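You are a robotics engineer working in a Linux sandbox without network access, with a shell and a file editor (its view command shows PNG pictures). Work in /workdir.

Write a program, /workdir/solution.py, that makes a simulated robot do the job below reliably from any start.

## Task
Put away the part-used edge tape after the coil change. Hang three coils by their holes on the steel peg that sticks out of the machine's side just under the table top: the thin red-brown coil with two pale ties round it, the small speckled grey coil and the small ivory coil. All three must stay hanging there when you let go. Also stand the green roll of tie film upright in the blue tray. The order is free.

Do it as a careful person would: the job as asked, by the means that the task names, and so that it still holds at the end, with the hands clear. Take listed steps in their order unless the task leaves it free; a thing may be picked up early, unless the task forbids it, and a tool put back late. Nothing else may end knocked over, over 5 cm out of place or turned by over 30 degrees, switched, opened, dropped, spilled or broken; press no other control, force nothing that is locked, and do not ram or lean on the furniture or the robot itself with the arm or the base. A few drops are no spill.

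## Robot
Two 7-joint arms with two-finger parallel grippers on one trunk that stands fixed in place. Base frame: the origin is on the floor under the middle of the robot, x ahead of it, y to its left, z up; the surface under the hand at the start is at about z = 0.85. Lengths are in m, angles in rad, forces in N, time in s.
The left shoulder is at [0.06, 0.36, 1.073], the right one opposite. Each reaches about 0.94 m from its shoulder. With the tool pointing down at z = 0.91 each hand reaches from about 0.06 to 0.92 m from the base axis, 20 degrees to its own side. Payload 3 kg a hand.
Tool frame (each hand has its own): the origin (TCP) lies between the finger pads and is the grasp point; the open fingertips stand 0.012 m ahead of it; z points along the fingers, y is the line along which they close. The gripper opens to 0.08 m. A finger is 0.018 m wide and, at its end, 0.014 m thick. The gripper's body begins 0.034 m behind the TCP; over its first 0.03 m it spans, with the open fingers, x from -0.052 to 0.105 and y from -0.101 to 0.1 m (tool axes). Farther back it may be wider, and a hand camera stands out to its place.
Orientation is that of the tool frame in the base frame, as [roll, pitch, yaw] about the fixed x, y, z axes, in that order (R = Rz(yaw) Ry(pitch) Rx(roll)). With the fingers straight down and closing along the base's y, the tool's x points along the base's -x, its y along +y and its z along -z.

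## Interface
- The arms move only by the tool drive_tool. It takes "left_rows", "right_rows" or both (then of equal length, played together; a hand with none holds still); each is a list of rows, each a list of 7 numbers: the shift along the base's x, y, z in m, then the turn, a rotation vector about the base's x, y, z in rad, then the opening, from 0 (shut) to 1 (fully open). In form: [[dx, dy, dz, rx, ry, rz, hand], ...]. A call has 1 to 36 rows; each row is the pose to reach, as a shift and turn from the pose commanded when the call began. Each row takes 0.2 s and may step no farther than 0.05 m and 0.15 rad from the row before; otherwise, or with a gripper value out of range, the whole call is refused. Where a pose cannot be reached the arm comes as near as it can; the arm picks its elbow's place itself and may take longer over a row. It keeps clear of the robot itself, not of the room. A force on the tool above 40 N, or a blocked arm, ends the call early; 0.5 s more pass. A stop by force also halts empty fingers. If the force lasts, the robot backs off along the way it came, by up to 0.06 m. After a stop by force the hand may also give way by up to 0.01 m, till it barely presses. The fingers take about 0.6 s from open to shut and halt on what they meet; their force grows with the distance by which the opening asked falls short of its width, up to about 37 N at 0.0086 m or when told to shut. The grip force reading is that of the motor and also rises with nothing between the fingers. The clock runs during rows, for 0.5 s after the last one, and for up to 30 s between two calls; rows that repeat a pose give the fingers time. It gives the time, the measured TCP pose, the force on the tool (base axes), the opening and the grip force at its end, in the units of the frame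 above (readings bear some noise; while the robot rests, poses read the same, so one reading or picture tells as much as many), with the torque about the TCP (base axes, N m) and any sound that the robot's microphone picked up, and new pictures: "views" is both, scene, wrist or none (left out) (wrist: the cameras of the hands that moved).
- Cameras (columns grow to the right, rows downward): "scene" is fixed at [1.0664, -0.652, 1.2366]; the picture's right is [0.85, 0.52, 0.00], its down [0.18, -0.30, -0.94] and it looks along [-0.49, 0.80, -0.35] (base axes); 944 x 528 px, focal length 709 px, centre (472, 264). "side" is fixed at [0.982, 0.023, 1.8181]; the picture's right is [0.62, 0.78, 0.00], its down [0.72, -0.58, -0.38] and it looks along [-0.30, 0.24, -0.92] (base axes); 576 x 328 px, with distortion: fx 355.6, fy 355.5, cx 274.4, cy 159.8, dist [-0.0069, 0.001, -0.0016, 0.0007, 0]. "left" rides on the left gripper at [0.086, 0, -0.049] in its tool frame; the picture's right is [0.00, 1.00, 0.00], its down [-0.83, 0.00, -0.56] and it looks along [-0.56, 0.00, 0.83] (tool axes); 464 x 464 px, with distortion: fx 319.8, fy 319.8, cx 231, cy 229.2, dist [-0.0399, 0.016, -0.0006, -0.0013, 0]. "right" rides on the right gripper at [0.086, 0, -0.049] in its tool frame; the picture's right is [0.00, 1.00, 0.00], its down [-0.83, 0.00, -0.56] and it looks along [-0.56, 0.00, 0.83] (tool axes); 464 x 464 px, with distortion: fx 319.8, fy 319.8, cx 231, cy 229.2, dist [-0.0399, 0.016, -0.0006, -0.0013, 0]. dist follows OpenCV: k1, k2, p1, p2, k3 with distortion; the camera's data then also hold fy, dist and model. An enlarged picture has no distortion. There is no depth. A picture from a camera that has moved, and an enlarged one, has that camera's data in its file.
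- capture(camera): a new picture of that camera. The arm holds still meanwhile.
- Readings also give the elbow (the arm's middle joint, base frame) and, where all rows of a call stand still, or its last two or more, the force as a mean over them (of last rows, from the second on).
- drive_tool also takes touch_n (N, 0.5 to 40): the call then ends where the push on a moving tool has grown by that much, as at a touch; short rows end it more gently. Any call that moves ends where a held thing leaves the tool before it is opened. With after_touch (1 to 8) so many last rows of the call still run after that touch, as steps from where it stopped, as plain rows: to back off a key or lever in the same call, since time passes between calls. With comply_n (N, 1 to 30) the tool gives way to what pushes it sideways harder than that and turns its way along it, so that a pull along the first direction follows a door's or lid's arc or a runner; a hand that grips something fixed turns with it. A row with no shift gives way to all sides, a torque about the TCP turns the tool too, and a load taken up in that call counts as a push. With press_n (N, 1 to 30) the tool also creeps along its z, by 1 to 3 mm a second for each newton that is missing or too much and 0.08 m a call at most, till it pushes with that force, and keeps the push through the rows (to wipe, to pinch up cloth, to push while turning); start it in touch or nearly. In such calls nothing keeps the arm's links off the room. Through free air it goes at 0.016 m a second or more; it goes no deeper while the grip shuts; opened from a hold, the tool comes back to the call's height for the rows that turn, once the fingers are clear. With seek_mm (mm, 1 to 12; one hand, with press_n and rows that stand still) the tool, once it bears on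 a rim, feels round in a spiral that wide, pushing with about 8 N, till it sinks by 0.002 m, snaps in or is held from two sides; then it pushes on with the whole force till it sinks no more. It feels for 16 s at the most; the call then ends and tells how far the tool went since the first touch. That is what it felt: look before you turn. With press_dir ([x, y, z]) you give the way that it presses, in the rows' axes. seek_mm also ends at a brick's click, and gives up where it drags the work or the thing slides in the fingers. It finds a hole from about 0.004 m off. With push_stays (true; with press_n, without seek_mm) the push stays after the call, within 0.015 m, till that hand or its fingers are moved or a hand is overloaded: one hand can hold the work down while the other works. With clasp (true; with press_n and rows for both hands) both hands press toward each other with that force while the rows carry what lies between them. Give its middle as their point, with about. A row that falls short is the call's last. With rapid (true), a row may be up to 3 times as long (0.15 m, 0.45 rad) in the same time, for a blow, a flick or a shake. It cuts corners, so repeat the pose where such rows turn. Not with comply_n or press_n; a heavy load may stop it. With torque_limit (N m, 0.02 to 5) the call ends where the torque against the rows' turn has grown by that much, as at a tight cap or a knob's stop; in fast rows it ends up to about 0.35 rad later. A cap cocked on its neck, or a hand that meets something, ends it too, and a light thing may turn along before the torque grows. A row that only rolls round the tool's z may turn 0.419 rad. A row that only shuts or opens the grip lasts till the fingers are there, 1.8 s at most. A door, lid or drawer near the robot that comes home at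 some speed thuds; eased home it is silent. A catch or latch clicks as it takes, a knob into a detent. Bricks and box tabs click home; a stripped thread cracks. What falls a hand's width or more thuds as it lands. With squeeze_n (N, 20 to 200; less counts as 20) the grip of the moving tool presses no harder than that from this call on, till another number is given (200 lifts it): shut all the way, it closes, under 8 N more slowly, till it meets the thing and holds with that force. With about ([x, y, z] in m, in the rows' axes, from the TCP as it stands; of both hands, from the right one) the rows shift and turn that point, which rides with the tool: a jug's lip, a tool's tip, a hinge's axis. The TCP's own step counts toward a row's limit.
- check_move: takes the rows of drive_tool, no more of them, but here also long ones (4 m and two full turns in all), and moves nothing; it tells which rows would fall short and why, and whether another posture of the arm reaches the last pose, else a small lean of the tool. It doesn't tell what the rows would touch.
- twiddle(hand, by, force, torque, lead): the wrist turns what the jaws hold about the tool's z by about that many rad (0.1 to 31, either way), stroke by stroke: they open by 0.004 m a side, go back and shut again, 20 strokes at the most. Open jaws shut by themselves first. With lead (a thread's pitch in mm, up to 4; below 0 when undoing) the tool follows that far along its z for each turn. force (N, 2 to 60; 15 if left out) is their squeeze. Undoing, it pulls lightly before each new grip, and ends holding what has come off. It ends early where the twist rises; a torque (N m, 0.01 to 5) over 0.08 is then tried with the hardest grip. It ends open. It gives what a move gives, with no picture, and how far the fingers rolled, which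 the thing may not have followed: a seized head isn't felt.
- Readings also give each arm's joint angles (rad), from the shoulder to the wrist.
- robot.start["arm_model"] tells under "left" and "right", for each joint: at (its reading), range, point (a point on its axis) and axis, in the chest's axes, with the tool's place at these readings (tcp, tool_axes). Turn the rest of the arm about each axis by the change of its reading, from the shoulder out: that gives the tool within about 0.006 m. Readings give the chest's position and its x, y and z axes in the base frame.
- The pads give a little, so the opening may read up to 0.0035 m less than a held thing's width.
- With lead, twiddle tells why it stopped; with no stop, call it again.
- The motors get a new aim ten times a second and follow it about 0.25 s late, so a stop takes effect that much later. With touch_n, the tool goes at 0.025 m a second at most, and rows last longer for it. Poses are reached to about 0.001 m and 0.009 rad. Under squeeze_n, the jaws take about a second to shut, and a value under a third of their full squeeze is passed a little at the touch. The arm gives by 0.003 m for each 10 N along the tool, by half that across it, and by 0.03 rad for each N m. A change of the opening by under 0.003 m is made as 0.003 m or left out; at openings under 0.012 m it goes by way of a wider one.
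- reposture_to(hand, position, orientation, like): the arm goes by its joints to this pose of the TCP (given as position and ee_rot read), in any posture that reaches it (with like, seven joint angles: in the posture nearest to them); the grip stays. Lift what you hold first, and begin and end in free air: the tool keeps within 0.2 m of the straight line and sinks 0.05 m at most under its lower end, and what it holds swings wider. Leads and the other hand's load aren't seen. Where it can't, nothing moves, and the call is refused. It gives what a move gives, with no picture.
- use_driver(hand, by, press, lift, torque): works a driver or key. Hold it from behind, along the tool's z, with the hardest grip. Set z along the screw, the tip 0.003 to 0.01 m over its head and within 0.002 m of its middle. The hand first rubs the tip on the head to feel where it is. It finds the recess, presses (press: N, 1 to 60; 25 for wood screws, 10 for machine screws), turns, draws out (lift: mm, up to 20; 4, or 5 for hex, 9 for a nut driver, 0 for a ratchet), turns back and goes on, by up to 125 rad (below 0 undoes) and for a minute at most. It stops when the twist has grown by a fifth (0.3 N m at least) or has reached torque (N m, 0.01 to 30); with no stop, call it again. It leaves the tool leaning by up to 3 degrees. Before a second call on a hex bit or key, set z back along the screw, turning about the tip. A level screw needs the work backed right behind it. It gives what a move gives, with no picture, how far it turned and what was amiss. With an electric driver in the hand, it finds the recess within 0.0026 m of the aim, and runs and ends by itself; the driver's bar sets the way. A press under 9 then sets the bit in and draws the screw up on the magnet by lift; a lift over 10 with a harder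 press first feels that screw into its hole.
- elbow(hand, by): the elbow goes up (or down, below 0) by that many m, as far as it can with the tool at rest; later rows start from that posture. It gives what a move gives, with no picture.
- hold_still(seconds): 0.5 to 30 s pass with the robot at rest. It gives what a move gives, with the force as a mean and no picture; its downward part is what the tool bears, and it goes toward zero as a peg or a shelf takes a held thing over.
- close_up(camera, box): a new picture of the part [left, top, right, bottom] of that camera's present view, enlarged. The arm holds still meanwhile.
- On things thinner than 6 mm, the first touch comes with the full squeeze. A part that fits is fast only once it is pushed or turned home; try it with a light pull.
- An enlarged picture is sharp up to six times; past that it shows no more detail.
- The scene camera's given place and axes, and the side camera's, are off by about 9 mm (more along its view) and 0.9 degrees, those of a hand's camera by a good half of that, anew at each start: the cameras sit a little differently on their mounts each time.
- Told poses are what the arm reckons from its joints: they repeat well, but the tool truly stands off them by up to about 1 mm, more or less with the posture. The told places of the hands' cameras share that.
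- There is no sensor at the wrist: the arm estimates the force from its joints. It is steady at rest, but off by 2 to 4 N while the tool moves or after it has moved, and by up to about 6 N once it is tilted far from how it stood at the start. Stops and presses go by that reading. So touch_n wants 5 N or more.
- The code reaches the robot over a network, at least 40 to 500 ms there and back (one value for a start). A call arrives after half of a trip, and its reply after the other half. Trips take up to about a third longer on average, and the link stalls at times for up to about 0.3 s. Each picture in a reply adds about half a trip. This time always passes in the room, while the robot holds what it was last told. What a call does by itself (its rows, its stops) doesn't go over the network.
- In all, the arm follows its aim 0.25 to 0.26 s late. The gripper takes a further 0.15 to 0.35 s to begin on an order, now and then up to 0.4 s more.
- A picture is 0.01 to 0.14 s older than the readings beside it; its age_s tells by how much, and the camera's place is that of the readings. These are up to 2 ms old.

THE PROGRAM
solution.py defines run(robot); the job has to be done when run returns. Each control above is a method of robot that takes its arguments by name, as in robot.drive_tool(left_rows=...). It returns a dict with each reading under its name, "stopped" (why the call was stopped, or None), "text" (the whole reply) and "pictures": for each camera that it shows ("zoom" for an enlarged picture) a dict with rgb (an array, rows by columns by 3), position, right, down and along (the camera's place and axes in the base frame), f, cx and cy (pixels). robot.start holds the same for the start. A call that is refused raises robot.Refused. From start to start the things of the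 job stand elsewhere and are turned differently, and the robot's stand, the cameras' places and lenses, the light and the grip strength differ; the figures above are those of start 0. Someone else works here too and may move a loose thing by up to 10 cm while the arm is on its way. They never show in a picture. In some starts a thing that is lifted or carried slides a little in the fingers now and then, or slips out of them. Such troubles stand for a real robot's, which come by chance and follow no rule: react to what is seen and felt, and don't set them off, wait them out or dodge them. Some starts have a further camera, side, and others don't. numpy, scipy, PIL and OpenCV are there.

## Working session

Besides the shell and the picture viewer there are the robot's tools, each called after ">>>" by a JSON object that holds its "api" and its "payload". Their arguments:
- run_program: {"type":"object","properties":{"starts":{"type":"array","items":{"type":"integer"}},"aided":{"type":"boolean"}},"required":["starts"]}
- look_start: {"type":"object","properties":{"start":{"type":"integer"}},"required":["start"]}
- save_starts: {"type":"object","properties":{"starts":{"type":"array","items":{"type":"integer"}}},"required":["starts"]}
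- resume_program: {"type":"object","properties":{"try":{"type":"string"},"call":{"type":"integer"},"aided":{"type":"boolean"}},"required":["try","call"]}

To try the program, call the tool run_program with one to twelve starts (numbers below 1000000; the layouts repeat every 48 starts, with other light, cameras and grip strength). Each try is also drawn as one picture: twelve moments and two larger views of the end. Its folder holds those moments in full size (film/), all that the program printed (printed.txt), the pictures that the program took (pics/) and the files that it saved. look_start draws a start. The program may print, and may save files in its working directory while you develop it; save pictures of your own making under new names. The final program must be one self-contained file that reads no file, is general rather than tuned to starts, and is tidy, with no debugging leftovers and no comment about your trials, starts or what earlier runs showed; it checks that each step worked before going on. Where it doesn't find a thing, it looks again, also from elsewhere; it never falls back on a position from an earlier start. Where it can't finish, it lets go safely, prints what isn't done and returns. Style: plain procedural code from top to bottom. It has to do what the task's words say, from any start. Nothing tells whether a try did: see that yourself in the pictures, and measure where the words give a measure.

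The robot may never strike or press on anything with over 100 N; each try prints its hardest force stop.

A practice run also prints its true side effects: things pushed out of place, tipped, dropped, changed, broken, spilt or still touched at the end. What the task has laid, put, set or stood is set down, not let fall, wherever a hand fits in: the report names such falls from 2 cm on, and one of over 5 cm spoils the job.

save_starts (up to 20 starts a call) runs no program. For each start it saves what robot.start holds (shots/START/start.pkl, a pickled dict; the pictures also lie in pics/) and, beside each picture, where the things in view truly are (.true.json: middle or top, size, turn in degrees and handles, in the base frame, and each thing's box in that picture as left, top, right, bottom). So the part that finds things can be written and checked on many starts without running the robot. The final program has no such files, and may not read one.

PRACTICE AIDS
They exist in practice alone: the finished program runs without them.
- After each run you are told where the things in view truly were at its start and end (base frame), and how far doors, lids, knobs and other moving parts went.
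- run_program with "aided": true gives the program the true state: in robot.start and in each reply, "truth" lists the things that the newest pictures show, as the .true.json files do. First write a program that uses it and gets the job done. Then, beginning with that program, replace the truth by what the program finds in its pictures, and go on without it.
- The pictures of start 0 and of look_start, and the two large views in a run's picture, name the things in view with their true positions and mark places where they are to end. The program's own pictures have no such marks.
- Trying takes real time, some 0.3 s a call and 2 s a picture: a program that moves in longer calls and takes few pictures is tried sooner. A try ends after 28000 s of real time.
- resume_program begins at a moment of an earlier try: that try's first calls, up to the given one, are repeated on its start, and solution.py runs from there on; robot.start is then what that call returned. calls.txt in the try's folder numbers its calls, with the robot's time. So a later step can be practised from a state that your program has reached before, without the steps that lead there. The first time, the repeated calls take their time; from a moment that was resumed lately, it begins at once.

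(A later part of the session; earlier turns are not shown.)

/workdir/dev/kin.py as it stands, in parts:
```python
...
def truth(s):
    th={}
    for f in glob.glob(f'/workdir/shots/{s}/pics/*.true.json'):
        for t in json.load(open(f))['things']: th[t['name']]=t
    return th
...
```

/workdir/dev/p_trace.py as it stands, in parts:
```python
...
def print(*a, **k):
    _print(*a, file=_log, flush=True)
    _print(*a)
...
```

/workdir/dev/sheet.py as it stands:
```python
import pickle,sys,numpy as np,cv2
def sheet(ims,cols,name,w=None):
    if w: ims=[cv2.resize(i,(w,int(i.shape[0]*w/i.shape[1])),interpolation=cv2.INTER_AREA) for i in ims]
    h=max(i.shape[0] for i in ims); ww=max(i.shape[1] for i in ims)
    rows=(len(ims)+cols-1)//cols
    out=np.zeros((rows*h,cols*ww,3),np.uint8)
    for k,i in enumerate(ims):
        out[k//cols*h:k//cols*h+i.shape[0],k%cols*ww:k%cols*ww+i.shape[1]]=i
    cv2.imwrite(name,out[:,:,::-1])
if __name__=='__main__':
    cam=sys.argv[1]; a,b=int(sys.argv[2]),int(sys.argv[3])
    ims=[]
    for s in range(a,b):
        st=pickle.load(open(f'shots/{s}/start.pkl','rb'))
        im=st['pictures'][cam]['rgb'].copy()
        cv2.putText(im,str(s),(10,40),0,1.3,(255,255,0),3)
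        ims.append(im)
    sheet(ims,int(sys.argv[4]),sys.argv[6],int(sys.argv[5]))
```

```bash
cd /workdir; cat dev/p_job.py dev/p_trace.py; cat dev/tr.sh dev/pics.py
```

```text
# ---------------------------------------------------------------- taking, carrying and setting down

def approach(robot, hand, grip, gap):
    """Bring the open hand to wait before a grip, and take a picture there."""
    p, axes = grip
    make_way_for(robot, hand)
    travel(robot, hand, overhead(hand, stand_off(p, axes)), axes)
    opening[hand] = gap / 0.08
    if not move(robot, hand, stand_off(p, axes)):
        world["failed grips"].append(grip)
        raise Setback("the hand didn't get down to it")
    return picture(robot, hand)


def take(robot, hand, p, widths, squeeze):
    """Go in by feel and shut the fingers; the opening must come to lie between the two widths."""
    waiting, gap = aim[hand], 0.08 * opening[hand]
    axes = waiting[1]
    for force in (7, 10):
        if feel(robot, hand, p, axes, force) or np.linalg.norm(pose(hand)[0] - p) < 0.005:
            set_fingers(robot, hand, 0, squeeze_n=squeeze)
            if widths[0] < width(hand) < widths[1]:
                return held.update(hand=hand, width=width(hand), gap=gap, trail=[aim[hand]])
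            break
    world["failed grips"].append((p, axes))
    set_fingers(robot, hand, gap)
    move(robot, hand, *waiting, step=0.02)
    raise Setback("the grip failed")


def holding():
    return bool(held) and width(held["hand"]) > held["width"] - 0.007


def carry(robot, path, **options):
    """Follow a path with a thing in the hand; True if nothing hindered it."""
    hand = held["hand"]
    free = follow(robot, hand, path, **options)
    reached = len(path) if free else np.argmin([np.linalg.norm(p - aim[hand][0]) for p, _ in path])
    held["trail"] += line(held["trail"][-1], path[0], 0.02) + path[1:reached]
    if not holding():
        raise Setback("it slipped out of the fingers")
    return free


def carry_to(robot, goal, step):
    if not carry(robot, line(aim[held["hand"]], goal, step)):
        raise Setback("the way was blocked")


def carry_by_feel(robot, goal, force):
    return carry(robot, line(aim[held["hand"]], goal, 0.007), touch_n=force)


def carry_across(robot, goal, lift):
    carry_to(robot, raised(aim[held["hand"]], lift), 0.02)
    carry_to(robot, raised(goal, lift), 0.03)


def let_go(robot):
    hand = held["hand"]
    set_fingers(robot, hand, held["gap"])
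    held.clear()
    move(robot, hand, stand_off(*aim[hand]), step=0.02)
    rise(robot, hand)


def set_down(robot, goal):
    """Lower the held thing till it bears, and let go if that is at the height where it should."""
    for force, slack in ((6, 0.004), (10, 0.016)):
        carry_by_feel(robot, raised(goal, -0.006), force)
        if pose(held["hand"])[0][2] < goal[0][2] + slack:
            return let_go(robot)
    raise Setback("something lies where it was to be set down")


def recover(robot):
    """After a setback: take what is still held back to where it was picked up, and get the hands clear."""
    if held:
        hand, start, way_back = held["hand"], held["trail"][0], held["trail"][::-1]
        if holding():
            way_back = list(takewhile(lambda at: np.linalg.norm(at[0] - start[0]) > 0.014, way_back))
        else:
            set_fingers(robot, hand, held["gap"])
            way_back = list(takewhile(lambda at: at[0][2] < TABLE or inside_edge(at[0]) < -0.15, way_back))
        if way_back:
            follow(robot, hand, line(aim[hand], way_back[0], 0.02) + way_back[1:])
        if holding():
            feel(robot, hand, *raised(start, -0.004))
            let_go(robot)
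        held.clear()
    for hand in PARK:
        rise(robot, hand)


# ---------------------------------------------------------------- the coils

def take_coil(robot, hand, name, grip):
    """Take a coil by its wall, if a last close look shows it where it was."""
    ring, expected = COILS[name], places[name]
    seen = find_coils(approach(robot, hand, grip, coil_gap(name)), [name], expected, 0.03)
    if name not in seen or np.linalg.norm(seen[name] - expected) > 0.012:
        raise Setback("it is no longer where it was")
    take(robot, hand, grip[0] + seen[name] - expected, (ring["wall"] - 0.005, ring["wall"] + 0.006), 200)
    overhang = 0.05 - inside_edge(seen[name])
    if overhang > 0:
        carry(robot, line(aim[hand], (aim[hand][0] + overhang * world["inward"] + 0.002 * UP, grip[1]), 0.015))


def bring_nearer(robot, name):
    """With the left hand, lay a coil where the right hand reaches it."""
    spot = free_spot(name, COILS[name]["outer"], lambda c: max(np.linalg.norm(c - shoulder(hand)) for hand in PARK))
    plan = locate_coil(robot, "left", name) and plan_coil("left", name, spot, outward("left", spot), (0, 0.14, 0.28))
    if not plan:
        return False
    grip, goal, lift = plan
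    take_coil(robot, "left", name, grip)
    carry_across(robot, goal, lift)
    set_down(robot, goal)
    places[name] = spot
    return True


def before_peg():
    """The right hand's pose over the floor before the peg, from which it swings down to it."""
    return at_height(on_peg(-0.11, right=0.05), TABLE + 0.15), tool_axes(-world["inward"], -UP)


def swing_path(goal, like=None):
    """The right hand's way between pointing down before the peg and pointing along it."""
    q = posture("right", *goal) if like is None else inverse("right", *goal, like)
    if q is None:
        raise Setback("the peg is out of reach")
    path = joint_line("right", joints("right"), q)
    return line(aim["right"], path[0], 0.03) + path[1:-1] + [goal]


def free_length():
    """How much of the peg, counted from the stud, the next coil may use."""
    return PEG_LENGTH - 0.006 - sum(COILS[name]["height"] + 0.007 for name in COILS if name in world["done"])


def thread(robot, name, grasp):
    """Pass the held coil over the stud, lower it onto the rod, slide it to its place and let go."""
    ring = COILS[name]

    def at(depth, above):
        return on_peg(depth - grasp, above - ring["inner"], mid_radius(name)), peg_axes()

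    def lower(depth):
        """The height at which the coil comes to bear on the peg; else None."""
        touched = not carry_by_feel(robot, at(depth, -0.022), 6)
        return (pose("right")[0] - at(depth, 0)[0]) @ peg_axes()[:, 0] if touched else None

    def push(depth, above):
        """How deep the coil gets at this height."""
        carry_by_feel(robot, at(depth, above), 7)
        return (pose("right")[0] - at(0, above)[0]) @ peg_axes()[:, 2]

    if not carry(robot, swing_path(at(-0.06, 0.034), HANGING_POSTURE)):
        raise Setback("the way to the peg was blocked")
    carry_to(robot, at(-0.015, 0.034), 0.02)
    past_stud = ring["height"] + 0.018
    depth = push(past_stud, 0.034)
    if depth < past_stud - 0.012:
        raise Setback("it caught on the peg")
    above = lower(depth)
    if above is None:
        carry_to(robot, at(depth, 0.028), 0.015)
        depth = push(depth + 0.02, 0.028)
        above = lower(depth)
    for _ in range(3):
        if above is None:
            raise Setback("it didn't come to bear on the peg")
        carry_to(robot, at(depth, above + 0.006), 0.01)
        depth, before = push(max(depth, free_length()), above + 0.006), above
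        above = lower(depth)
        report('thread', name, np.array([depth, free_length(), before, -1 if above is None else above]), 0)  #DEV
        if above is not None and above > before - 0.007:
            break
    else:
        raise Setback("it didn't settle on the peg")
    set_fingers(robot, "right", held["gap"])
    held.clear()
    move(robot, "right", *at(-0.06, above), step=0.02)
    return depth - ring["height"]


def hangs(robot, name, depth):
    """Look at the peg from the front: does the coil hang there? Then swing the hand up again."""
    opening["right"] = 1.0
    follow(robot, "right", swing_path((on_peg(-0.14, 0.012, 0.04), peg_axes()), HANGING_POSTURE))
    hanging = shows_hanging(picture(robot, "right"), name, depth)
    follow(robot, "right", swing_path(before_peg()))
    rise(robot, "right")
    return hanging


def hang_coil(robot, name):
    """One try at a coil; True once it hangs."""
    if "stud" not in places:
        locate_peg(robot)
    edge = at_height(on_peg(PEG_LENGTH, right=0.05), TABLE) + 0.09 * world["inward"]

    def plan(leans):
        return plan_coil("right", name, edge, world["inward"], leans)
    if name in places and not plan((0,)) and name not in world["brought"] and bring_nearer(robot, name):
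        world["brought"].add(name)
    if not locate_coil(robot, "right", name):
        make_way_for(robot, "right")
        travel(robot, "right", *before_peg())
        return hangs(robot, name, free_length() - COILS[name]["height"])
    chosen = plan((0,)) or plan((0.14, 0.28))
    if not chosen:
        world["brought"].discard(name)
        raise Setback("the right hand can't take it where it lies")
    grip, goal, lift = chosen
    take_coil(robot, "right", name, grip)
    carry_across(robot, goal, lift)
    carry_to(robot, before_peg(), 0.04)
    if not hangs(robot, name, thread(robot, name, grip[0][2] - TABLE)):
        raise Setback("it isn't seen hanging")
    return True


# ---------------------------------------------------------------- the roll

def stand_roll(robot, name):
    """One move with the roll; True once it has been set down in the tray and is seen to stand there."""
    locate_roll(robot)
    expected, axis = places[name], world["roll axis"]
    if world["set in tray"] and axis[2] and in_tray(expected):
        return True
    world["set in tray"] = False
    plan = plan_roll()
    if plan is None:
        raise Setback("there is no way to take it where it is")
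    grip, goal, lift, into_tray = plan
    seen = find_roll(approach(robot, "left", grip, 0.08))
    if seen is None or np.linalg.norm(seen[0] - expected) > 0.012 or abs(seen[1] @ axis) < 0.97:
        raise Setback("it is no longer where it was")
    take(robot, "left", grip[0] + seen[0] - expected, (2 * ROLL_RADIUS - 0.008, ROLL_HEIGHT + 0.003), 25)
    carry_across(robot, goal, lift)
    set_down(robot, goal)
    places[name], world["set in tray"] = at_height(goal[0], expected[2]), into_tray
    return False


# ---------------------------------------------------------------- the job

def attempt(robot, step, *details):
    """Run a step; after a setback make things safe and give False."""
    try:
        return step(robot, *details)
    except (Setback, robot.Refused) as why:
        print("setback (%s): %s" % (" ".join([step.__name__, *details]), why))
        recover(robot)
        return False


def get_bearings(robot):
    survey(robot, [*COILS, "roll", "tray"])
    for hand in PARK:
        calibrate(robot, hand)
    return True


def run(robot):
    note(robot.start)
    held.clear()
    places.clear()
    world.clear()
    world.update({"done": [], "brought": set(), "failed grips": [], "set in tray": False})
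    for hand in PARK:
        arms[hand], aim[hand], opening[hand] = read_arm(robot.start, hand), pose(hand), 1.0
    begin(robot)  #DEV

    any(attempt(robot, get_bearings) for _ in range(3))
    attempt(robot, locate_peg)
    peg = places.get("stud", shoulder("right"))
    order = sorted(COILS, key=lambda name: np.linalg.norm(places.get(name, 9 * UP) - peg))
    for name, step in [(name, hang_coil) for name in order] + [("roll", stand_roll)]:
        for tries in range(10):
            if attempt(robot, step, name):
                world["done"].append(name)
                if name in COILS:
                    places.pop(name, None)
                break
            if tries > 0 and name not in places:
                break
    for hand in PARK:
        attempt(robot, park, hand)

    for name in COILS:
        if name not in world["done"]:
            print("not done: the %s coil doesn't hang on the peg" % name)
    if "roll" not in world["done"]:
        print("not done: the green roll doesn't stand in the tray")
    finish(robot)  #DEV


import pickle as _pickle, traceback as _tb
_log = open('trace.txt', 'w')
_print = print
_LOG = []
_TR = {}
_NAMES = {'red': 'red-brown tape coil', 'grey': 'small grey tape coil', 'ivory': 'small ivory tape coil', 'roll': 'green tie film roll', 'tray': 'offcut tray', 'peg': 'coil peg'}
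def print(*a, **k):
    _print(*a, file=_log, flush=True)
    _print(*a)
def _f(a, n=3): return ' '.join('%.*f' % (n, x) for x in a)
def trace(hand, goal, reply):
    p, R = pose(hand)
    who = [f.name for f in _tb.extract_stack()[:-1] if f.name not in ('follow', 'move', 'carry', 'run', 'attempt', '<genexpr>')][-2:]
    _print('  %s t%.0f %s p %s e %.1f/%.3f q %s F %s w %.4f g%.0f %s' % (hand[0], readings['t'], '>'.join(who), _f(p), 1000 * np.linalg.norm(p - goal[0]),
          np.linalg.norm(rotvec(R @ goal[1].T)), _f(joints(hand), 2), _f(readings[hand + '_wrist_force'], 0), width(hand), readings[hand + '_grip_force'],
          (reply['stopped'] or '')[:110]), [l[:110] for l in reply['text'].split('\n') if 'sound' in l or 'reach' in l or 'heard' in l] or '', file=_log, flush=True)
def keep(hand, pic):
    who = [f.name for f in _tb.extract_stack()[:-2] if f.name not in ('look', '<listcomp>')][-1]
    _LOG.append(dict(tag=who, hand=hand, pic={k: v for k, v in pic.items() if k != 'clear'}, pose=pose(hand), width=width(hand), known=dict(_TR), shift=arms[hand]['camera_shift'].copy()))
    _print('PIC', len(_LOG) - 1, who, hand, file=_log, flush=True)
def report(kind, name, value, fit):
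    t = _TR.get(_NAMES.get(name))
    err = ''
    if t is not None and kind not in ('plan', 'thread'):
        d = value - np.array(t.get('centre', t.get('top')))
        if name == 'peg': d = np.array([[.7071, .7071, 0], [-.7071, .7071, 0], [0, 0, 1]]) @ d
        err = 'err ' + _f(1000 * d, 0)
    _print('SEE', kind, name, _f(value), '%.2f' % fit, err, file=_log, flush=True)
def begin(robot):
    capture = robot.capture
    def wrapped(camera):
        r = capture(camera=camera)
        for t in r.get('truth') or []: _TR[t['name']] = t
        return r
    robot.capture = wrapped
    for t in robot.start.get('truth') or []: _TR[t['name']] = t
def finish(robot):
    _pickle.dump((_LOG, dict(places), {k: v for k, v in world.items()}), open('log2.pkl', 'wb'))
    _print('t %.0f, %d pictures' % (readings['t'], len(_LOG)))
#!/bin/bash
# tr.sh run from-pattern [n]
sed -n "/$2/,\$p" /workdir/runs/$1/trace.txt | sed 's/ q [-0-9. ]* F/ F/; s/ (left hand)//; s/ (right hand)//; s/the force on the tool changed.*/touch/' | cut -c1-190 | head -${3:-60}
import pickle,cv2,sys
sys.path.insert(0,'/workdir/dev')
from sheet import sheet
ims=[]
for a in sys.argv[3:]:
    run,idx=a.split(':'); L=pickle.load(open(f'/workdir/runs/{run}/log2.pkl','rb'))[0]
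    for i in idx.split(','):
        e=L[int(i)]; im=e['pic']['rgb'].copy(); cv2.putText(im,f"{run[4:]} {i} {e['tag']}",(5,20),0,0.6,(255,255,0),2); ims.append(im)
sheet(ims,int(sys.argv[1]),'/workdir/viz/a.png',w=int(sys.argv[2]))
```

```bash
cd /workdir; ls runs; cat dev/kin.py; cat dev/sheet.py; cat dev/t_plan.py; ls runs/012_start13 runs/012_start19; cat shots/13/pics/*scene.true.json | head -c 3000
```

```text
003_start0
004_start0
005_start17
006_start17
007_start1
008_start1
008_start7
009_start0
009_start10
009_start11
009_start12
009_start13
009_start2
009_start3
009_start4
009_start5
009_start6
009_start8
009_start9
010_start3
010_start51
011_start0
012_start1
012_start11
012_start13
012_start19
012_start21
012_start26
012_start3
012_start32
012_start35
012_start5
import numpy as np, pickle, json, glob
from scipy.spatial.transform import Rotation as Rot
np.set_printoptions(precision=3,suppress=True,linewidth=200)
def load(s): return pickle.load(open(f'/workdir/shots/{s}/start.pkl','rb'))
def truth(s):
    th={}
    for f in glob.glob(f'/workdir/shots/{s}/pics/*.true.json'):
        for t in json.load(open(f))['things']: th[t['name']]=t
    return th
def rot(a,t):
    x,y,z=a; c=np.cos(t); s=np.sin(t); k=1-c
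    return np.array([[c+x*x*k,x*y*k-z*s,x*z*k+y*s],[y*x*k+z*s,c+y*y*k,y*z*k-x*s],[z*x*k-y*s,z*y*k+x*s,c+z*z*k]])
def model(st,hand):
    m=st['arm_model'][hand]; c=np.array(st['chest position'])
    ax=np.array(m['axis']); ax/=np.linalg.norm(ax,axis=1)[:,None]
    U,_,V=np.linalg.svd(np.array(m['tool_axes']).T)
    return dict(at=np.array(m['at']),lo=np.array(m['range'])[:,0],hi=np.array(m['range'])[:,1],pt=np.array(m['point'])+c,ax=ax,tcp=np.array(m['tcp'])+c,R=U@V)
def fk(m,q):
    R=np.eye(3); t=np.zeros(3); P=np.zeros((7,3)); A=np.zeros((7,3))
    for i in range(7):
        P[i]=R@m['pt'][i]+t; A[i]=R@m['ax'][i]
        R=R@rot(m['ax'][i],q[i]-m['at'][i]); t=P[i]-R@m['pt'][i]
    return R@m['tcp']+t,R@m['R'],P,A
def logR(R):
    w=np.array([R[2,1]-R[1,2],R[0,2]-R[2,0],R[1,0]-R[0,1]])/2; s=np.linalg.norm(w); c=(np.trace(R)-1)/2
    if s<1e-6: return w if c>0 else Rot.from_matrix(R).as_rotvec()
    return w*np.arctan2(s,c)/s
def ik(m,p,R,q,it=60,centre=0.0):
    q=np.array(q,float); mid=(m['lo']+m['hi'])/2; half=(m['hi']-m['lo'])/2
    for k in range(it):
        pp,RR,P,A=fk(m,q)
        e=np.r_[p-pp,0.3*logR(R@RR.T)]
        if np.linalg.norm(e)<2e-4 and (centre==0 or k>it//2): return q,True
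        J=np.vstack([np.cross(A,pp-P).T,0.3*A.T])
        Ji=J.T@np.linalg.inv(J@J.T+4e-4*np.eye(6))
        dq=Ji@e
        if centre and k<it//2:
            x=(q-mid)/half
            g=-centre*x**5
            n=np.linalg.svd(J)[2][-1]
            dq+=n*(n@g)
        s=np.abs(dq).max()
        if s>0.3: dq*=0.3/s
        q=np.clip(q+dq,m['lo'],m['hi'])
    return q,np.linalg.norm(e)<1e-3
def margin(m,q): return min((q-m['lo']).min(),(m['hi']-q).min())
import pickle,sys,numpy as np,cv2
def sheet(ims,cols,name,w=None):
    if w: ims=[cv2.resize(i,(w,int(i.shape[0]*w/i.shape[1])),interpolation=cv2.INTER_AREA) for i in ims]
    h=max(i.shape[0] for i in ims); ww=max(i.shape[1] for i in ims)
    rows=(len(ims)+cols-1)//cols
    out=np.zeros((rows*h,cols*ww,3),np.uint8)
    for k,i in enumerate(ims):
        out[k//cols*h:k//cols*h+i.shape[0],k%cols*ww:k%cols*ww+i.shape[1]]=i
    cv2.imwrite(name,out[:,:,::-1])
if __name__=='__main__':
    cam=sys.argv[1]; a,b=int(sys.argv[2]),int(sys.argv[3])
    ims=[]
    for s in range(a,b):
        st=pickle.load(open(f'shots/{s}/start.pkl','rb'))
        im=st['pictures'][cam]['rgb'].copy()
        cv2.putText(im,str(s),(10,40),0,1.3,(255,255,0),3)
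        ims.append(im)
    sheet(ims,int(sys.argv[4]),sys.argv[6],int(sys.argv[5]))
import os; os.environ['PARTS']='p_head p_motion p_plan'
exec(open('dev/vlib.py').read())
from itertools import product
import kin
st=kin.load(0)
for h in PARK: arms[h]=read_arm(st,h)
print(arms['left']['points'],arms['left']['low'],arms['left']['high'],arms['left']['at'],arms['left']['tcp'])
SHAPES=dict(COILS,jar=dict(outer=.043,height=.108),lid=dict(outer=.037,height=.131),cup=dict(outer=.039,height=.08))
places={}
u=unit([1,1,0]); v=np.cross(UP,u)
def setup(s):
    th=kin.truth(s); P=np.array(th['coil peg']['top'])
    places.clear(); places['jar']=places['lid']=P+.693*u+.31*v; places['cup']=P+.783*u+.27*v
    places['tray']=np.array(th['offcut tray']['top']); world['tray yaw']=np.radians(th['offcut tray']['yaw'])
    return P,np.array(th['green tie film roll']['centre'])
setup(13)
for p,b,yaw in (((.927,.432,.960),35,0.083),((.925,.431,.961),35,.083),((.919,.441,.965),45,-.117)):
    pp,ax=grip_poses(np.array(p),[yaw,0,np.radians(b),0,0,0]); print('contact model',room(pp+hand_points(.08)@ax[0].T,'roll').min())
def plan(c,leans):
    out=outward('left',c); y0=np.arctan2(out[1],out[0])
    G=np.array([(y0+y,l,t,a,0,h) for y,l,t,a,h in product(np.arange(-16,16)*np.pi/16,leans,np.radians([0,15,25,35,45,55,65,75]),(0,-.008,-.015),(.014,.021,.027))])
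    p,ax=grip_poses(c,G); ok=spare_reach('left',p,ax)>0.001
    G,p,ax=G[ok],p[ok],ax[ok]
    if not len(G): return None
    r=hand_room('roll',p,ax,.08)
    cost=-np.minimum(r,.02)+.004*G[:,2]+.025*np.abs(G[:,1])+.6*np.abs(G[:,3])+.3*np.abs(G[:,5]-.021)
    n=0
    for i in np.argsort(cost)[:300]:
        q=posture('left',p[i],ax[i]); n+=1
        if q is not None and arm_room('left',q)>0.005: return r[i],np.degrees(G[i,0]-y0),np.degrees(G[i,1]),np.degrees(G[i,2]),G[i,3],G[i,5],arm_room('left',q),n
if __name__=='__main__':
  for s in (13,32,19,3,1,11,35,21,26,17,5,7,29,27):
    P,c=setup(s); t=time.time()
    print(s,'%.3f'%np.linalg.norm(level(c-shoulder('left'))),[None if x is None else np.array(x).round(3) for x in (plan(c,[0]),plan(c,[0,.15,-.15,.3,-.3]))],'%.1fs'%(time.time()-t))
runs/012_start13:
calls.txt
film
film.png
log2.pkl
pics
printed.txt
solution.py
trace.txt

runs/012_start19:
calls.txt
film
film.png
log2.pkl
pics
printed.txt
solution.py
trace.txt
{"time_s": 0.0, "things": [{"name": "red-brown tape coil", "centre": [0.52, 0.128, 0.861], "size": [0.256, 0.256, 0.022], "yaw": -118.0, "tilt": 0, "foot_top_z": [0.85, 0.872], "box": [400, 219, 553, 276]}, {"name": "coil peg", "top": [0.578, -0.2, 0.757], "size": [0.014, 0.11], "yaw": -45.0}, {"name": "small grey tape coil", "centre": [0.745, -0.107, 0.859], "size": [0.19, 0.19, 0.018], "yaw": 119.0, "tilt": 0, "foot_top_z": [0.85, 0.868], "box": [551, 275, 703, 347]}, {"name": "small ivory tape coil", "centre": [0.854, 0.181, 0.866], "size": [0.17, 0.17, 0.032], "yaw": 135.0, "tilt": 0, "foot_top_z": [0.85, 0.882], "box": [626, 218, 730, 264]}, {"name": "green tie film roll", "centre": [0.961, 0.435, 0.886], "size": [0.061, 0.058, 0.072], "yaw": 91.0, "tilt": 0, "foot_top_z": [0.85, 0.922], "box": [695, 177, 729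, 217]}, {"name": "offcut tray", "top": [0.733, 0.388, 0.854], "size": [0.164, 0.114], "yaw": 154.0}, {"name": "tape offcut", "centre": [0.705, 0.359, 0.854], "size": [0.094, 0.022, 0.001], "yaw": 154.0, "tilt": 0, "foot_top_z": [0.854, 0.855]}, {"name": "blue offcut tray", "centre": [0.733, 0.388, 0.872], "size": [0.17, 0.12, 0.045], "yaw": 154.0, "tilt": 0, "foot_top_z": [0.85, 0.895], "box": [550, 185, 649, 227]}, {"name": "tape offcut", "centre": [0.726, 0.376, 0.854], "size": [0.086, 0.022, 0.001], "yaw": 154.0, "tilt": 0, "foot_top_z": [0.854, 0.855]}, {"name": "tape offcut", "centre": [0.731, 0.404, 0.854], "size": [0.078, 0.022, 0.001], "yaw": 154.0, "tilt": 0, "foot_top_z": [0.854, 0.855]}, {"name": "tape offcut", "centre": [0.752, 0.421, 0.854], "size": [0.07, 0.022, 0.001], "yaw": 154.0, "tilt": 0, "foot_top_z": [0.854, 0.855]}, {"name": "lid", "centre": [0.849, 0.509, 0.974], "size": [0.072, 0.071, 0.015], "yaw": 135.0, "tilt": 0, "foot_top_z": [0.966, 0.981], "box": [637, 142, 672, 153]}, {"name": "glue pellet jar", "centre": [0.849, 0.509, 0.914], "size": [0.084, 0.084, 0.128], "yaw": 135.0, "tilt": 0, "foot_top_z": [0.85, 0.978], "box": [630, 151, 673, 208]}]}
```

View /workdir/start0/pics/000_scene.png

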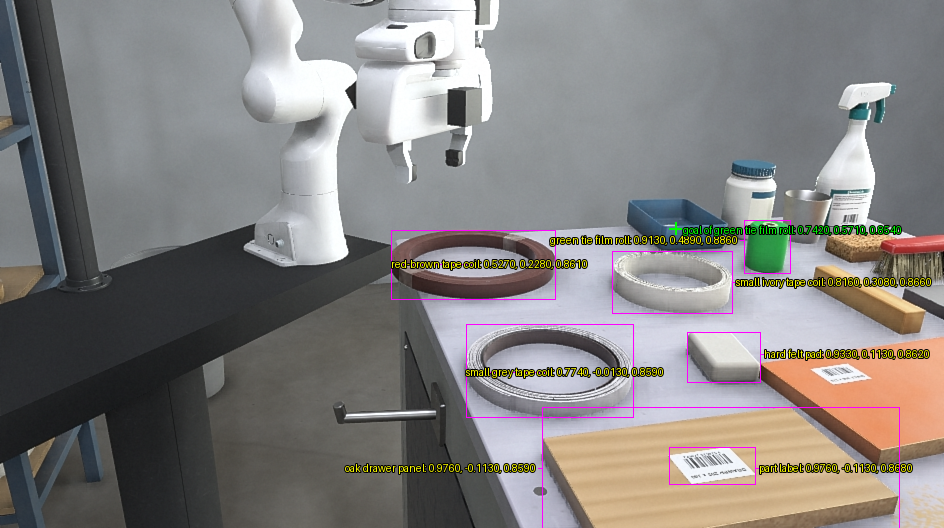

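```bash
cd /workdir; grep -n "PIC" runs/012_start13/trace.txt | tail -15; sed -n '/SEE plan/,$p' runs/012_start13/trace.txt | cut -c1-260 | head -40; echo; sed -n '/SEE plan/,$p' runs/012_start1/trace.txt | cut -c1-260 | head -40; grep -h "SEE plan" runs/01[12]*/trace.txt
```

```text
138:PIC 21 approach right
151:PIC 22 locate_coil right
155:PIC 23 approach right
174:PIC 24 hangs right
182:PIC 25 locate_roll left
190:PIC 26 approach left
199:PIC 27 locate_roll left
206:PIC 28 locate_roll left
213:PIC 29 locate_roll left
220:PIC 30 locate_roll left
227:PIC 31 locate_roll left
234:PIC 32 locate_roll left
241:PIC 33 locate_roll left
248:PIC 34 locate_roll left
255:PIC 35 locate_roll left
SEE plan roll -0.010 0.000 0.021 1.134 0.015 0.033 0.002 53.000 0.03 
  l t384 approach>travel p 0.871 0.389 1.060 e 0.4/0.002 q 0.74 0.90 -0.98 1.45 -0.56 0.54 -1.57 F 0 1 -2 w 0.0797 g0  
  l t386 stand_roll>approach p 0.931 0.391 0.948 e 0.2/0.004 q 0.50 1.23 -0.84 1.02 -0.48 0.62 -1.54 F -2 -2 2 w 0.0797 g0  
PIC 26 approach left
SEE roll roll 0.959 0.435 0.886 0.05 err -2 0 0
  l t391 take>feel p 0.954 0.420 0.928 e 22.1/0.015 q 0.35 1.36 -0.80 0.77 -0.45 0.66 -1.58 F -0 -1 3 w 0.0797 g0 stopped in row 12 (left hand): the arm was blocked (forearm on something outside); the commanded pose is now t 
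  l t393 take>feel p 0.955 0.420 0.928 e 22.5/0.021 q 0.34 1.37 -0.80 0.75 -0.45 0.66 -1.57 F -5 -2 1 w 0.0797 g0 stopped in row 4 (left hand): the arm was blocked (forearm on something outside); the commanded pose is now th 
  l t394 take>set_fingers p 0.955 0.420 0.928 e 0.5/0.003 q 0.34 1.37 -0.80 0.74 -0.45 0.66 -1.57 F -2 -2 1 w 0.0797 g0  
  l t396 stand_roll>take p 0.930 0.392 0.946 e 2.1/0.005 q 0.50 1.23 -0.83 1.03 -0.50 0.61 -1.52 F 1 -0 -1 w 0.0797 g0  
setback (stand_roll roll): the grip failed
  l t398 recover>rise p 0.871 0.389 1.058 e 1.8/0.003 q 0.72 0.88 -0.94 1.45 -0.63 0.55 -1.53 F -2 0 -1 w 0.0797 g0  
  l t401 look>travel p 0.805 0.408 1.241 e 0.5/0.002 q -0.07 0.27 0.01 1.49 -0.00 0.78 -3.14 F -1 -0 2 w 0.0797 g0  
PIC 27 locate_roll left
SEE tray tray 0.749 0.395 0.850 0.13 err 1 -1 -4
SEE roll roll 0.965 0.435 0.886 0.08 err 4 -0 0
SEE jar jar 0.849 0.509 0.850 0.07 
SEE cup cup 0.941 0.543 0.850 0.52 
setback (stand_roll roll): there is no way to take it where it is
  l t405 look>travel p 0.813 0.412 1.241 e 0.3/0.005 q -0.07 0.30 0.01 1.45 0.00 0.80 -3.15 F 0 -2 1 w 0.0797 g0  
PIC 28 locate_roll left
SEE tray tray 0.748 0.395 0.850 0.12 err 0 -1 -4
SEE roll roll 0.964 0.435 0.886 0.07 err 3 -0 0
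SEE jar jar 0.849 0.509 0.850 0.07 
SEE cup cup 0.941 0.543 0.850 0.54 
setback (stand_roll roll): there is no way to take it where it is
  l t408 look>travel p 0.813 0.412 1.241 e 0.5/0.005 q -0.07 0.30 0.01 1.45 0.00 0.79 -3.15 F -0 -2 2 w 0.0797 g0  
PIC 29 locate_roll left
SEE tray tray 0.748 0.395 0.850 0.11 err 0 -1 -4
SEE roll roll 0.964 0.435 0.886 0.06 err 3 -0 0
SEE jar jar 0.849 0.509 0.850 0.07 
SEE cup cup 0.941 0.543 0.850 0.54 
setback (stand_roll roll): there is no way to take it where it is
  l t412 look>travel p 0.813 0.412 1.241 e 0.6/0.005 q -0.07 0.30 0.01 1.45 0.00 0.79 -3.15 F -0 -2 2 w 0.0797 g0  
PIC 30 locate_roll left
SEE tray tray 0.748 0.395 0.850 0.11 err -0 -1 -4
SEE roll roll 0.964 0.435 0.886 0.06 err 3 -0 0
SEE jar jar 0.849 0.509 0.850 0.06 
SEE cup cup 0.941 0.543 0.850 0.54 
setback (stand_roll roll): there is no way to take it where it is
  l t416 look>travel p 0.813 0.412 1.241 e 0.6/0.006 q -0.07 0.30 0.01 1.45 0.00 0.79 -3.15 F 0 -2 2 w 0.0797 g0  

SEE plan roll 0.000 0.000 0.027 1.134 0.015 0.010 0.002 0.000 0.01 
  l t316 approach>travel p 0.844 0.304 1.060 e 0.9/0.001 q 0.85 0.81 -0.90 1.49 -0.71 0.69 -1.44 F -3 -0 -1 w 0.0799 g0  
  l t318 stand_roll>approach p 0.904 0.300 0.954 e 0.4/0.003 q 0.63 1.13 -0.77 1.12 -0.61 0.73 -1.43 F -3 -0 0 w 0.0799 g0  
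PIC 22 approach left
SEE roll roll 0.931 0.333 0.886 0.04 err 1 -3 0
  l t322 take>feel p 0.931 0.331 0.918 e 5.9/0.007 q 0.49 1.28 -0.73 0.89 -0.58 0.74 -1.45 F -2 -1 1 w 0.0799 g0  
  l t324 take>feel p 0.932 0.331 0.919 e 6.6/0.012 q 0.49 1.28 -0.73 0.90 -0.58 0.73 -1.45 F -2 -1 1 w 0.0799 g0  
  l t324 take>set_fingers p 0.932 0.332 0.919 e 0.8/0.002 q 0.49 1.28 -0.73 0.90 -0.58 0.73 -1.45 F -2 -1 1 w 0.0799 g0  
  l t326 stand_roll>take p 0.901 0.305 0.943 e 12.4/0.019 q 0.62 1.14 -0.75 1.13 -0.62 0.73 -1.42 F -3 1 1 w 0.0799 g0  
setback (stand_roll roll): the grip failed
  l t328 recover>rise p 0.842 0.309 1.059 e 1.1/0.002 q 0.84 0.80 -0.88 1.50 -0.72 0.70 -1.45 F -2 0 -2 w 0.0799 g0  
  l t332 look>travel p 0.780 0.338 1.247 e 0.7/0.006 q 0.07 0.18 -0.04 1.60 0.02 0.76 -3.16 F -2 -1 0 w 0.0799 g0  
PIC 23 locate_roll left
SEE tray tray 0.713 0.340 0.850 0.10 err -2 1 -4
SEE roll roll 0.932 0.337 0.886 0.06 err 2 1 0
SEE jar jar 0.848 0.439 0.850 0.05 
SEE cup cup 0.940 0.475 0.850 0.53 
SEE plan roll -0.015 0.000 0.021 0.785 0.060 0.017 0.002 3.000 0.02 
  l t336 approach>travel p 0.841 0.301 1.060 e 0.3/0.005 q 0.47 0.64 -0.38 1.40 -0.63 0.86 -1.67 F -4 -0 1 w 0.0799 g0  
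  l t338 stand_roll>approach p 0.901 0.296 0.963 e 1.0/0.005 q 0.37 0.99 -0.34 1.03 -0.56 0.87 -1.68 F -2 -1 -2 w 0.0799 g0  
PIC 24 approach left
SEE roll roll 0.931 0.333 0.886 0.06 err 1 -3 0
  l t342 take>feel p 0.922 0.320 0.907 e 0.4/0.003 q 0.29 1.18 -0.32 0.84 -0.54 0.85 -1.71 F -2 1 0 w 0.0799 g0  
  l t344 take>set_fingers p 0.922 0.321 0.907 e 0.3/0.005 q 0.29 1.17 -0.32 0.84 -0.54 0.85 -1.71 F -2 2 0 w 0.0583 g23  
  l t346 carry_across>carry_to p 0.922 0.321 0.967 e 0.3/0.003 q 0.29 1.09 -0.31 0.85 -0.53 0.92 -1.76 F -3 1 -2 w 0.0583 g23  
  l t351 carry_across>carry_to p 0.625 0.030 0.966 e 0.6/0.004 q 0.94 0.49 -0.27 1.76 -0.76 1.09 -1.09 F -2 -0 0 w 0.0583 g23  
  l t355 set_down>carry_by_feel p 0.625 0.030 0.907 e 6.3/0.004 q 0.92 0.59 -0.26 1.76 -0.79 1.01 -1.02 F -2 -1 0 w 0.0583 g24 stopped in row 15 (left hand): the force on the tool changed by as much as was asked; the commanded pose now l 
  l t357 let_go>set_fingers p 0.625 0.030 0.907 e 0.0/0.000 q 0.92 0.59 -0.26 1.76 -0.79 1.01 -1.02 F -2 -1 0 w 0.0799 g0  
  l t359 set_down>let_go p 0.603 0.001 0.963 e 0.7/0.001 q 0.96 0.51 -0.23 1.74 -0.76 1.13 -1.06 F -2 -2 0 w 0.0799 g0  
  l t360 let_go>rise p 0.603 0.002 1.060 e 1.1/0.002 q 0.96 0.39 -0.21 1.68 -0.74 1.28 -1.17 F -4 1 0 w 0.0799 g0  
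  l t364 look>travel p 0.627 0.198 1.246 e 0.4/0.005 q 0.28 -0.23 -0.00 2.09 0.01 0.68 -3.14 F -3 1 2 w 0.0799 g0  
PIC 25 locate_roll left
SEE tray tray 0.714 0.342 0.850 0.09 err -1 3 -4
SEE roll roll 0.636 0.044 0.886 0.07 err 1 0 0
SEE jar jar 0.849 0.441 0.850 0.28 
SEE cup cup 0.722 0.314 0.850 0.29 
SEE plan roll 0.000 0.000 0.021 0.000 0.060 0.001 0.000 0.000 0.00 
  l t367 approach>travel p 0.635 0.043 1.060 e 0.7/0.003 q 0.46 0.34 0.05 1.64 -0.02 1.16 -2.76 F -1 -1 1 w 0.0799 g0  
  l t369 stand_roll>approach p 0.635 0.044 0.977 e 0.3/0.003 q 0.45 0.42 0.06 1.74 -0.03 0.98 -2.75 F -2 2 0 w 0.0799 g0  
PIC 26 approach left
SEE plan roll 0.000 0.000 0.021 0.436 0.060 0.003 0.001 0.000 0.00 
SEE plan roll 0.000 0.000 0.027 1.134 0.015 0.010 0.002 0.000 0.01 
SEE plan roll -0.015 0.000 0.021 0.785 0.060 0.017 0.002 3.000 0.02 
SEE plan roll 0.000 0.000 0.021 0.000 0.060 0.001 0.000 0.000 0.00 
SEE plan roll -0.015 0.000 0.021 0.785 0.060 0.014 0.005 0.000 0.02 
SEE plan roll -0.010 0.000 0.021 1.134 0.015 0.033 0.002 53.000 0.03 
SEE plan roll 0.000 0.000 0.021 0.436 0.100 0.003 0.000 0.000 0.00 
SEE plan roll -0.010 0.000 0.027 1.134 0.060 0.027 0.002 23.000 0.03 
SEE plan roll 0.000 0.000 0.021 0.000 0.060 0.001 0.000 0.000 0.00 
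SEE plan roll -0.015 0.000 0.027 0.611 0.060 0.015 0.002 0.000 0.02 
SEE plan roll 0.000 0.000 0.021 0.698 0.060 0.004 0.009 0.000 0.02 
SEE plan roll -0.005 0.000 0.021 0.960 0.060 0.015 0.002 0.000 0.02 
SEE plan roll 0.000 0.000 0.021 0.000 0.060 0.002 0.001 0.000 0.00 
SEE plan roll 0.000 0.000 0.027 0.960 0.060 0.007 0.012 0.000 0.02 
SEE plan roll 0.000 0.000 0.027 0.262 0.060 0.012 0.000 2.000 0.01 
SEE plan roll 0.000 0.000 0.021 0.436 0.060 0.002 0.000 0.000 0.00 
```

View /workdir/runs/012_start13/film.png

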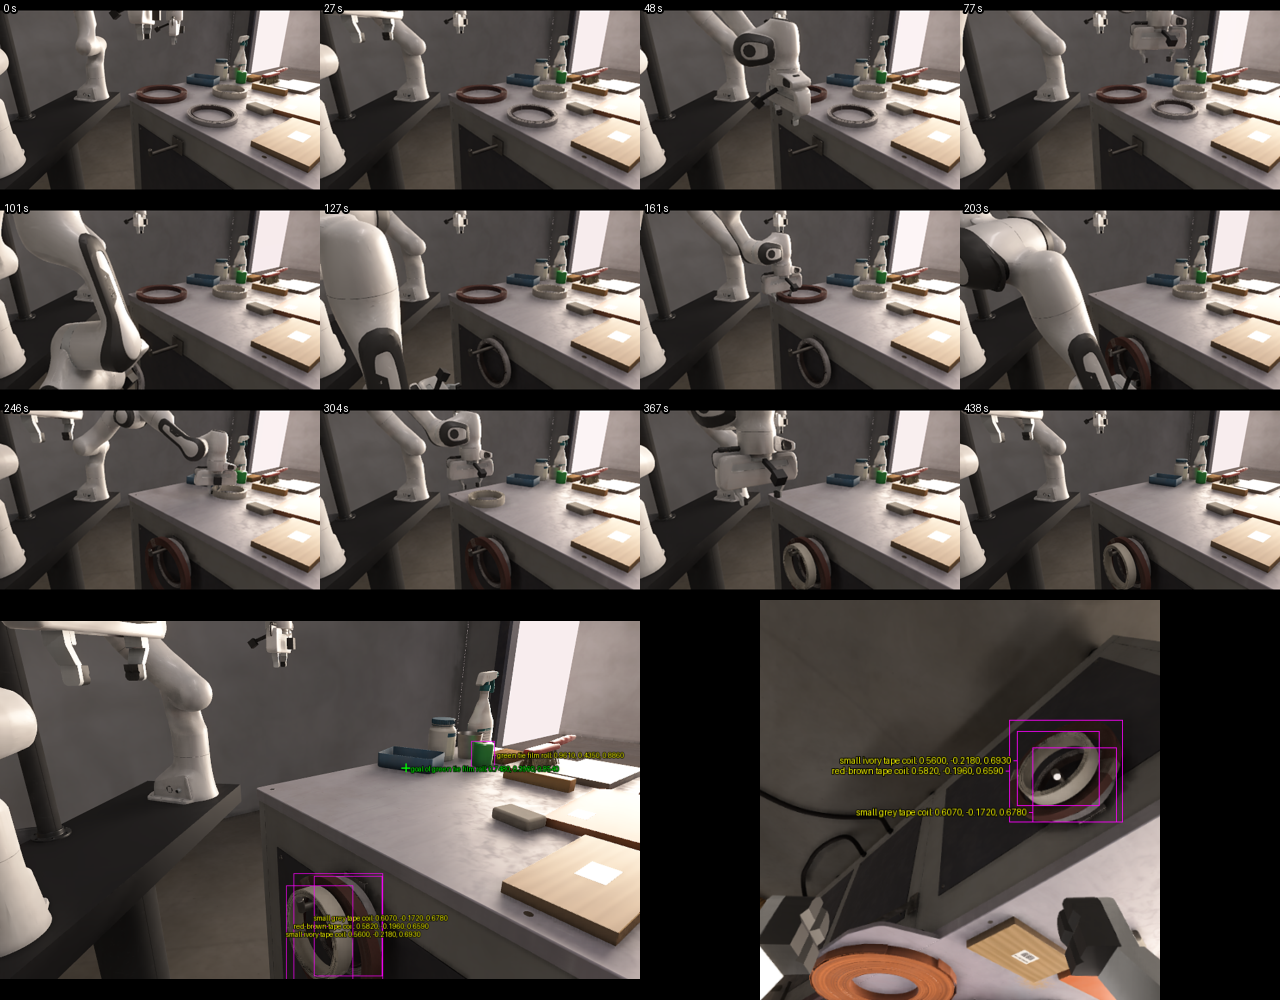

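```bash
cd /workdir; python3 dev/pics.py 3 464 012_start13:25,26 012_start1:21 012_start19:21 012_start32:21,22 2>&1 | tail -2; python3 - <<'E'
import sys; sys.path.insert(0,'dev')
import kin, numpy as np
u=np.array([1,1,0])/2**.5; v=np.array([-1,1,0])/2**.5
rows=[]
for s in range(36):
    th=kin.truth(s); P=np.array(th['coil peg']['top']); c=np.array(th['green tie film roll']['centre']); t=np.array(th['offcut tray']['top'])
    rows.append((np.hypot(*(c[:2]-[.06,.36])),s,c[0],c[1],(c-P)@u,(c-P)@v,(t-P)@u,(t-P)@v,th['offcut tray']['yaw'],P[0],P[1]))
for r in sorted(rows)[::-1]: print(' '.join('%.3f'%x if isinstance(x,float) or isinstance(x,np.floating) else str(x) for x in r))
E
```

```text
0.919 17 0.979 0.383 0.596 0.029 0.485 0.328 72.000 0.578 -0.059
0.916 32 0.970 0.464 0.697 0.142 0.454 0.328 26.000 0.578 -0.129
0.914 14 0.966 0.239 0.585 0.036 0.513 0.216 -137.000 0.578 -0.200
0.904 13 0.961 0.435 0.720 0.178 0.525 0.306 154.000 0.578 -0.200
0.899 22 0.958 0.405 0.597 -0.041 0.475 0.272 105.000 0.507 0.012
0.890 34 0.930 0.546 0.577 0.129 0.542 0.296 51.000 0.613 0.047
0.889 6 0.904 0.639 0.675 0.163 0.515 0.283 68.000 0.542 0.047
0.889 25 0.938 0.497 0.598 0.088 0.486 0.330 22.000 0.578 0.012
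0.885 31 0.943 0.413 0.592 -0.025 0.503 0.256 -108.000 0.507 0.012
0.875 12 0.924 0.500 0.590 0.050 0.510 0.313 149.000 0.542 0.047
0.872 19 0.931 0.322 0.719 0.120 0.494 0.298 -103.000 0.507 -0.271
0.871 3 0.920 0.501 0.687 0.204 0.486 0.320 -16.000 0.578 -0.129
0.871 21 0.899 0.595 0.689 0.185 0.455 0.298 -152.000 0.542 -0.023
0.871 26 0.924 0.469 0.668 0.178 0.495 0.311 29.000 0.578 -0.129
0.870 1 0.930 0.336 0.678 0.180 0.526 0.330 62.000 0.578 -0.271
0.868 8 0.906 0.552 0.664 0.200 0.489 0.325 136.000 0.578 -0.059
0.863 0 0.913 0.489 0.624 0.151 0.561 0.330 130.000 0.578 -0.059
0.861 11 0.919 0.421 0.680 0.198 0.413 0.301 126.000 0.578 -0.200
0.861 15 0.918 0.429 0.585 0.054 0.511 0.313 -44.000 0.542 -0.023
0.852 33 0.892 0.545 0.649 0.205 0.440 0.300 86.000 0.578 -0.059
0.852 4 0.911 0.393 0.605 0.134 0.542 0.310 117.000 0.578 -0.129
0.851 9 0.878 0.596 0.625 0.201 0.455 0.315 41.000 0.578 0.012
0.843 10 0.878 0.564 0.653 0.177 0.495 0.274 -129.000 0.542 -0.023
0.840 30 0.890 0.491 0.660 0.118 0.453 0.261 -131.000 0.507 -0.059
0.839 24 0.864 0.601 0.619 0.214 0.507 0.323 131.000 0.578 0.012
0.828 2 0.863 0.562 0.641 0.137 0.465 0.317 37.000 0.507 0.012
0.825 35 0.885 0.358 0.712 0.177 0.507 0.316 -92.000 0.507 -0.271
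0.822 7 0.823 0.665 0.585 0.288 0.462 0.334 -46.000 0.613 0.047
0.820 20 0.864 0.200 0.585 0.081 0.436 0.335 -45.000 0.507 -0.271
0.794 29 0.759 0.737 0.590 0.334 0.439 0.327 -56.000 0.578 0.083
0.784 5 0.799 0.621 0.587 0.274 0.461 0.317 139.000 0.578 0.012
0.780 27 0.840 0.341 0.668 0.197 0.525 0.311 60.000 0.507 -0.271
0.764 18 0.824 0.335 0.602 0.255 0.469 0.330 150.000 0.578 -0.271
0.733 28 0.745 0.620 0.648 0.211 0.491 0.323 -119.000 0.436 0.012
0.689 16 0.740 0.470 0.588 0.359 0.437 0.242 54.000 0.578 -0.200
0.659 23 0.700 0.516 0.493 0.220 0.466 0.350 -134.000 0.507 0.012
```

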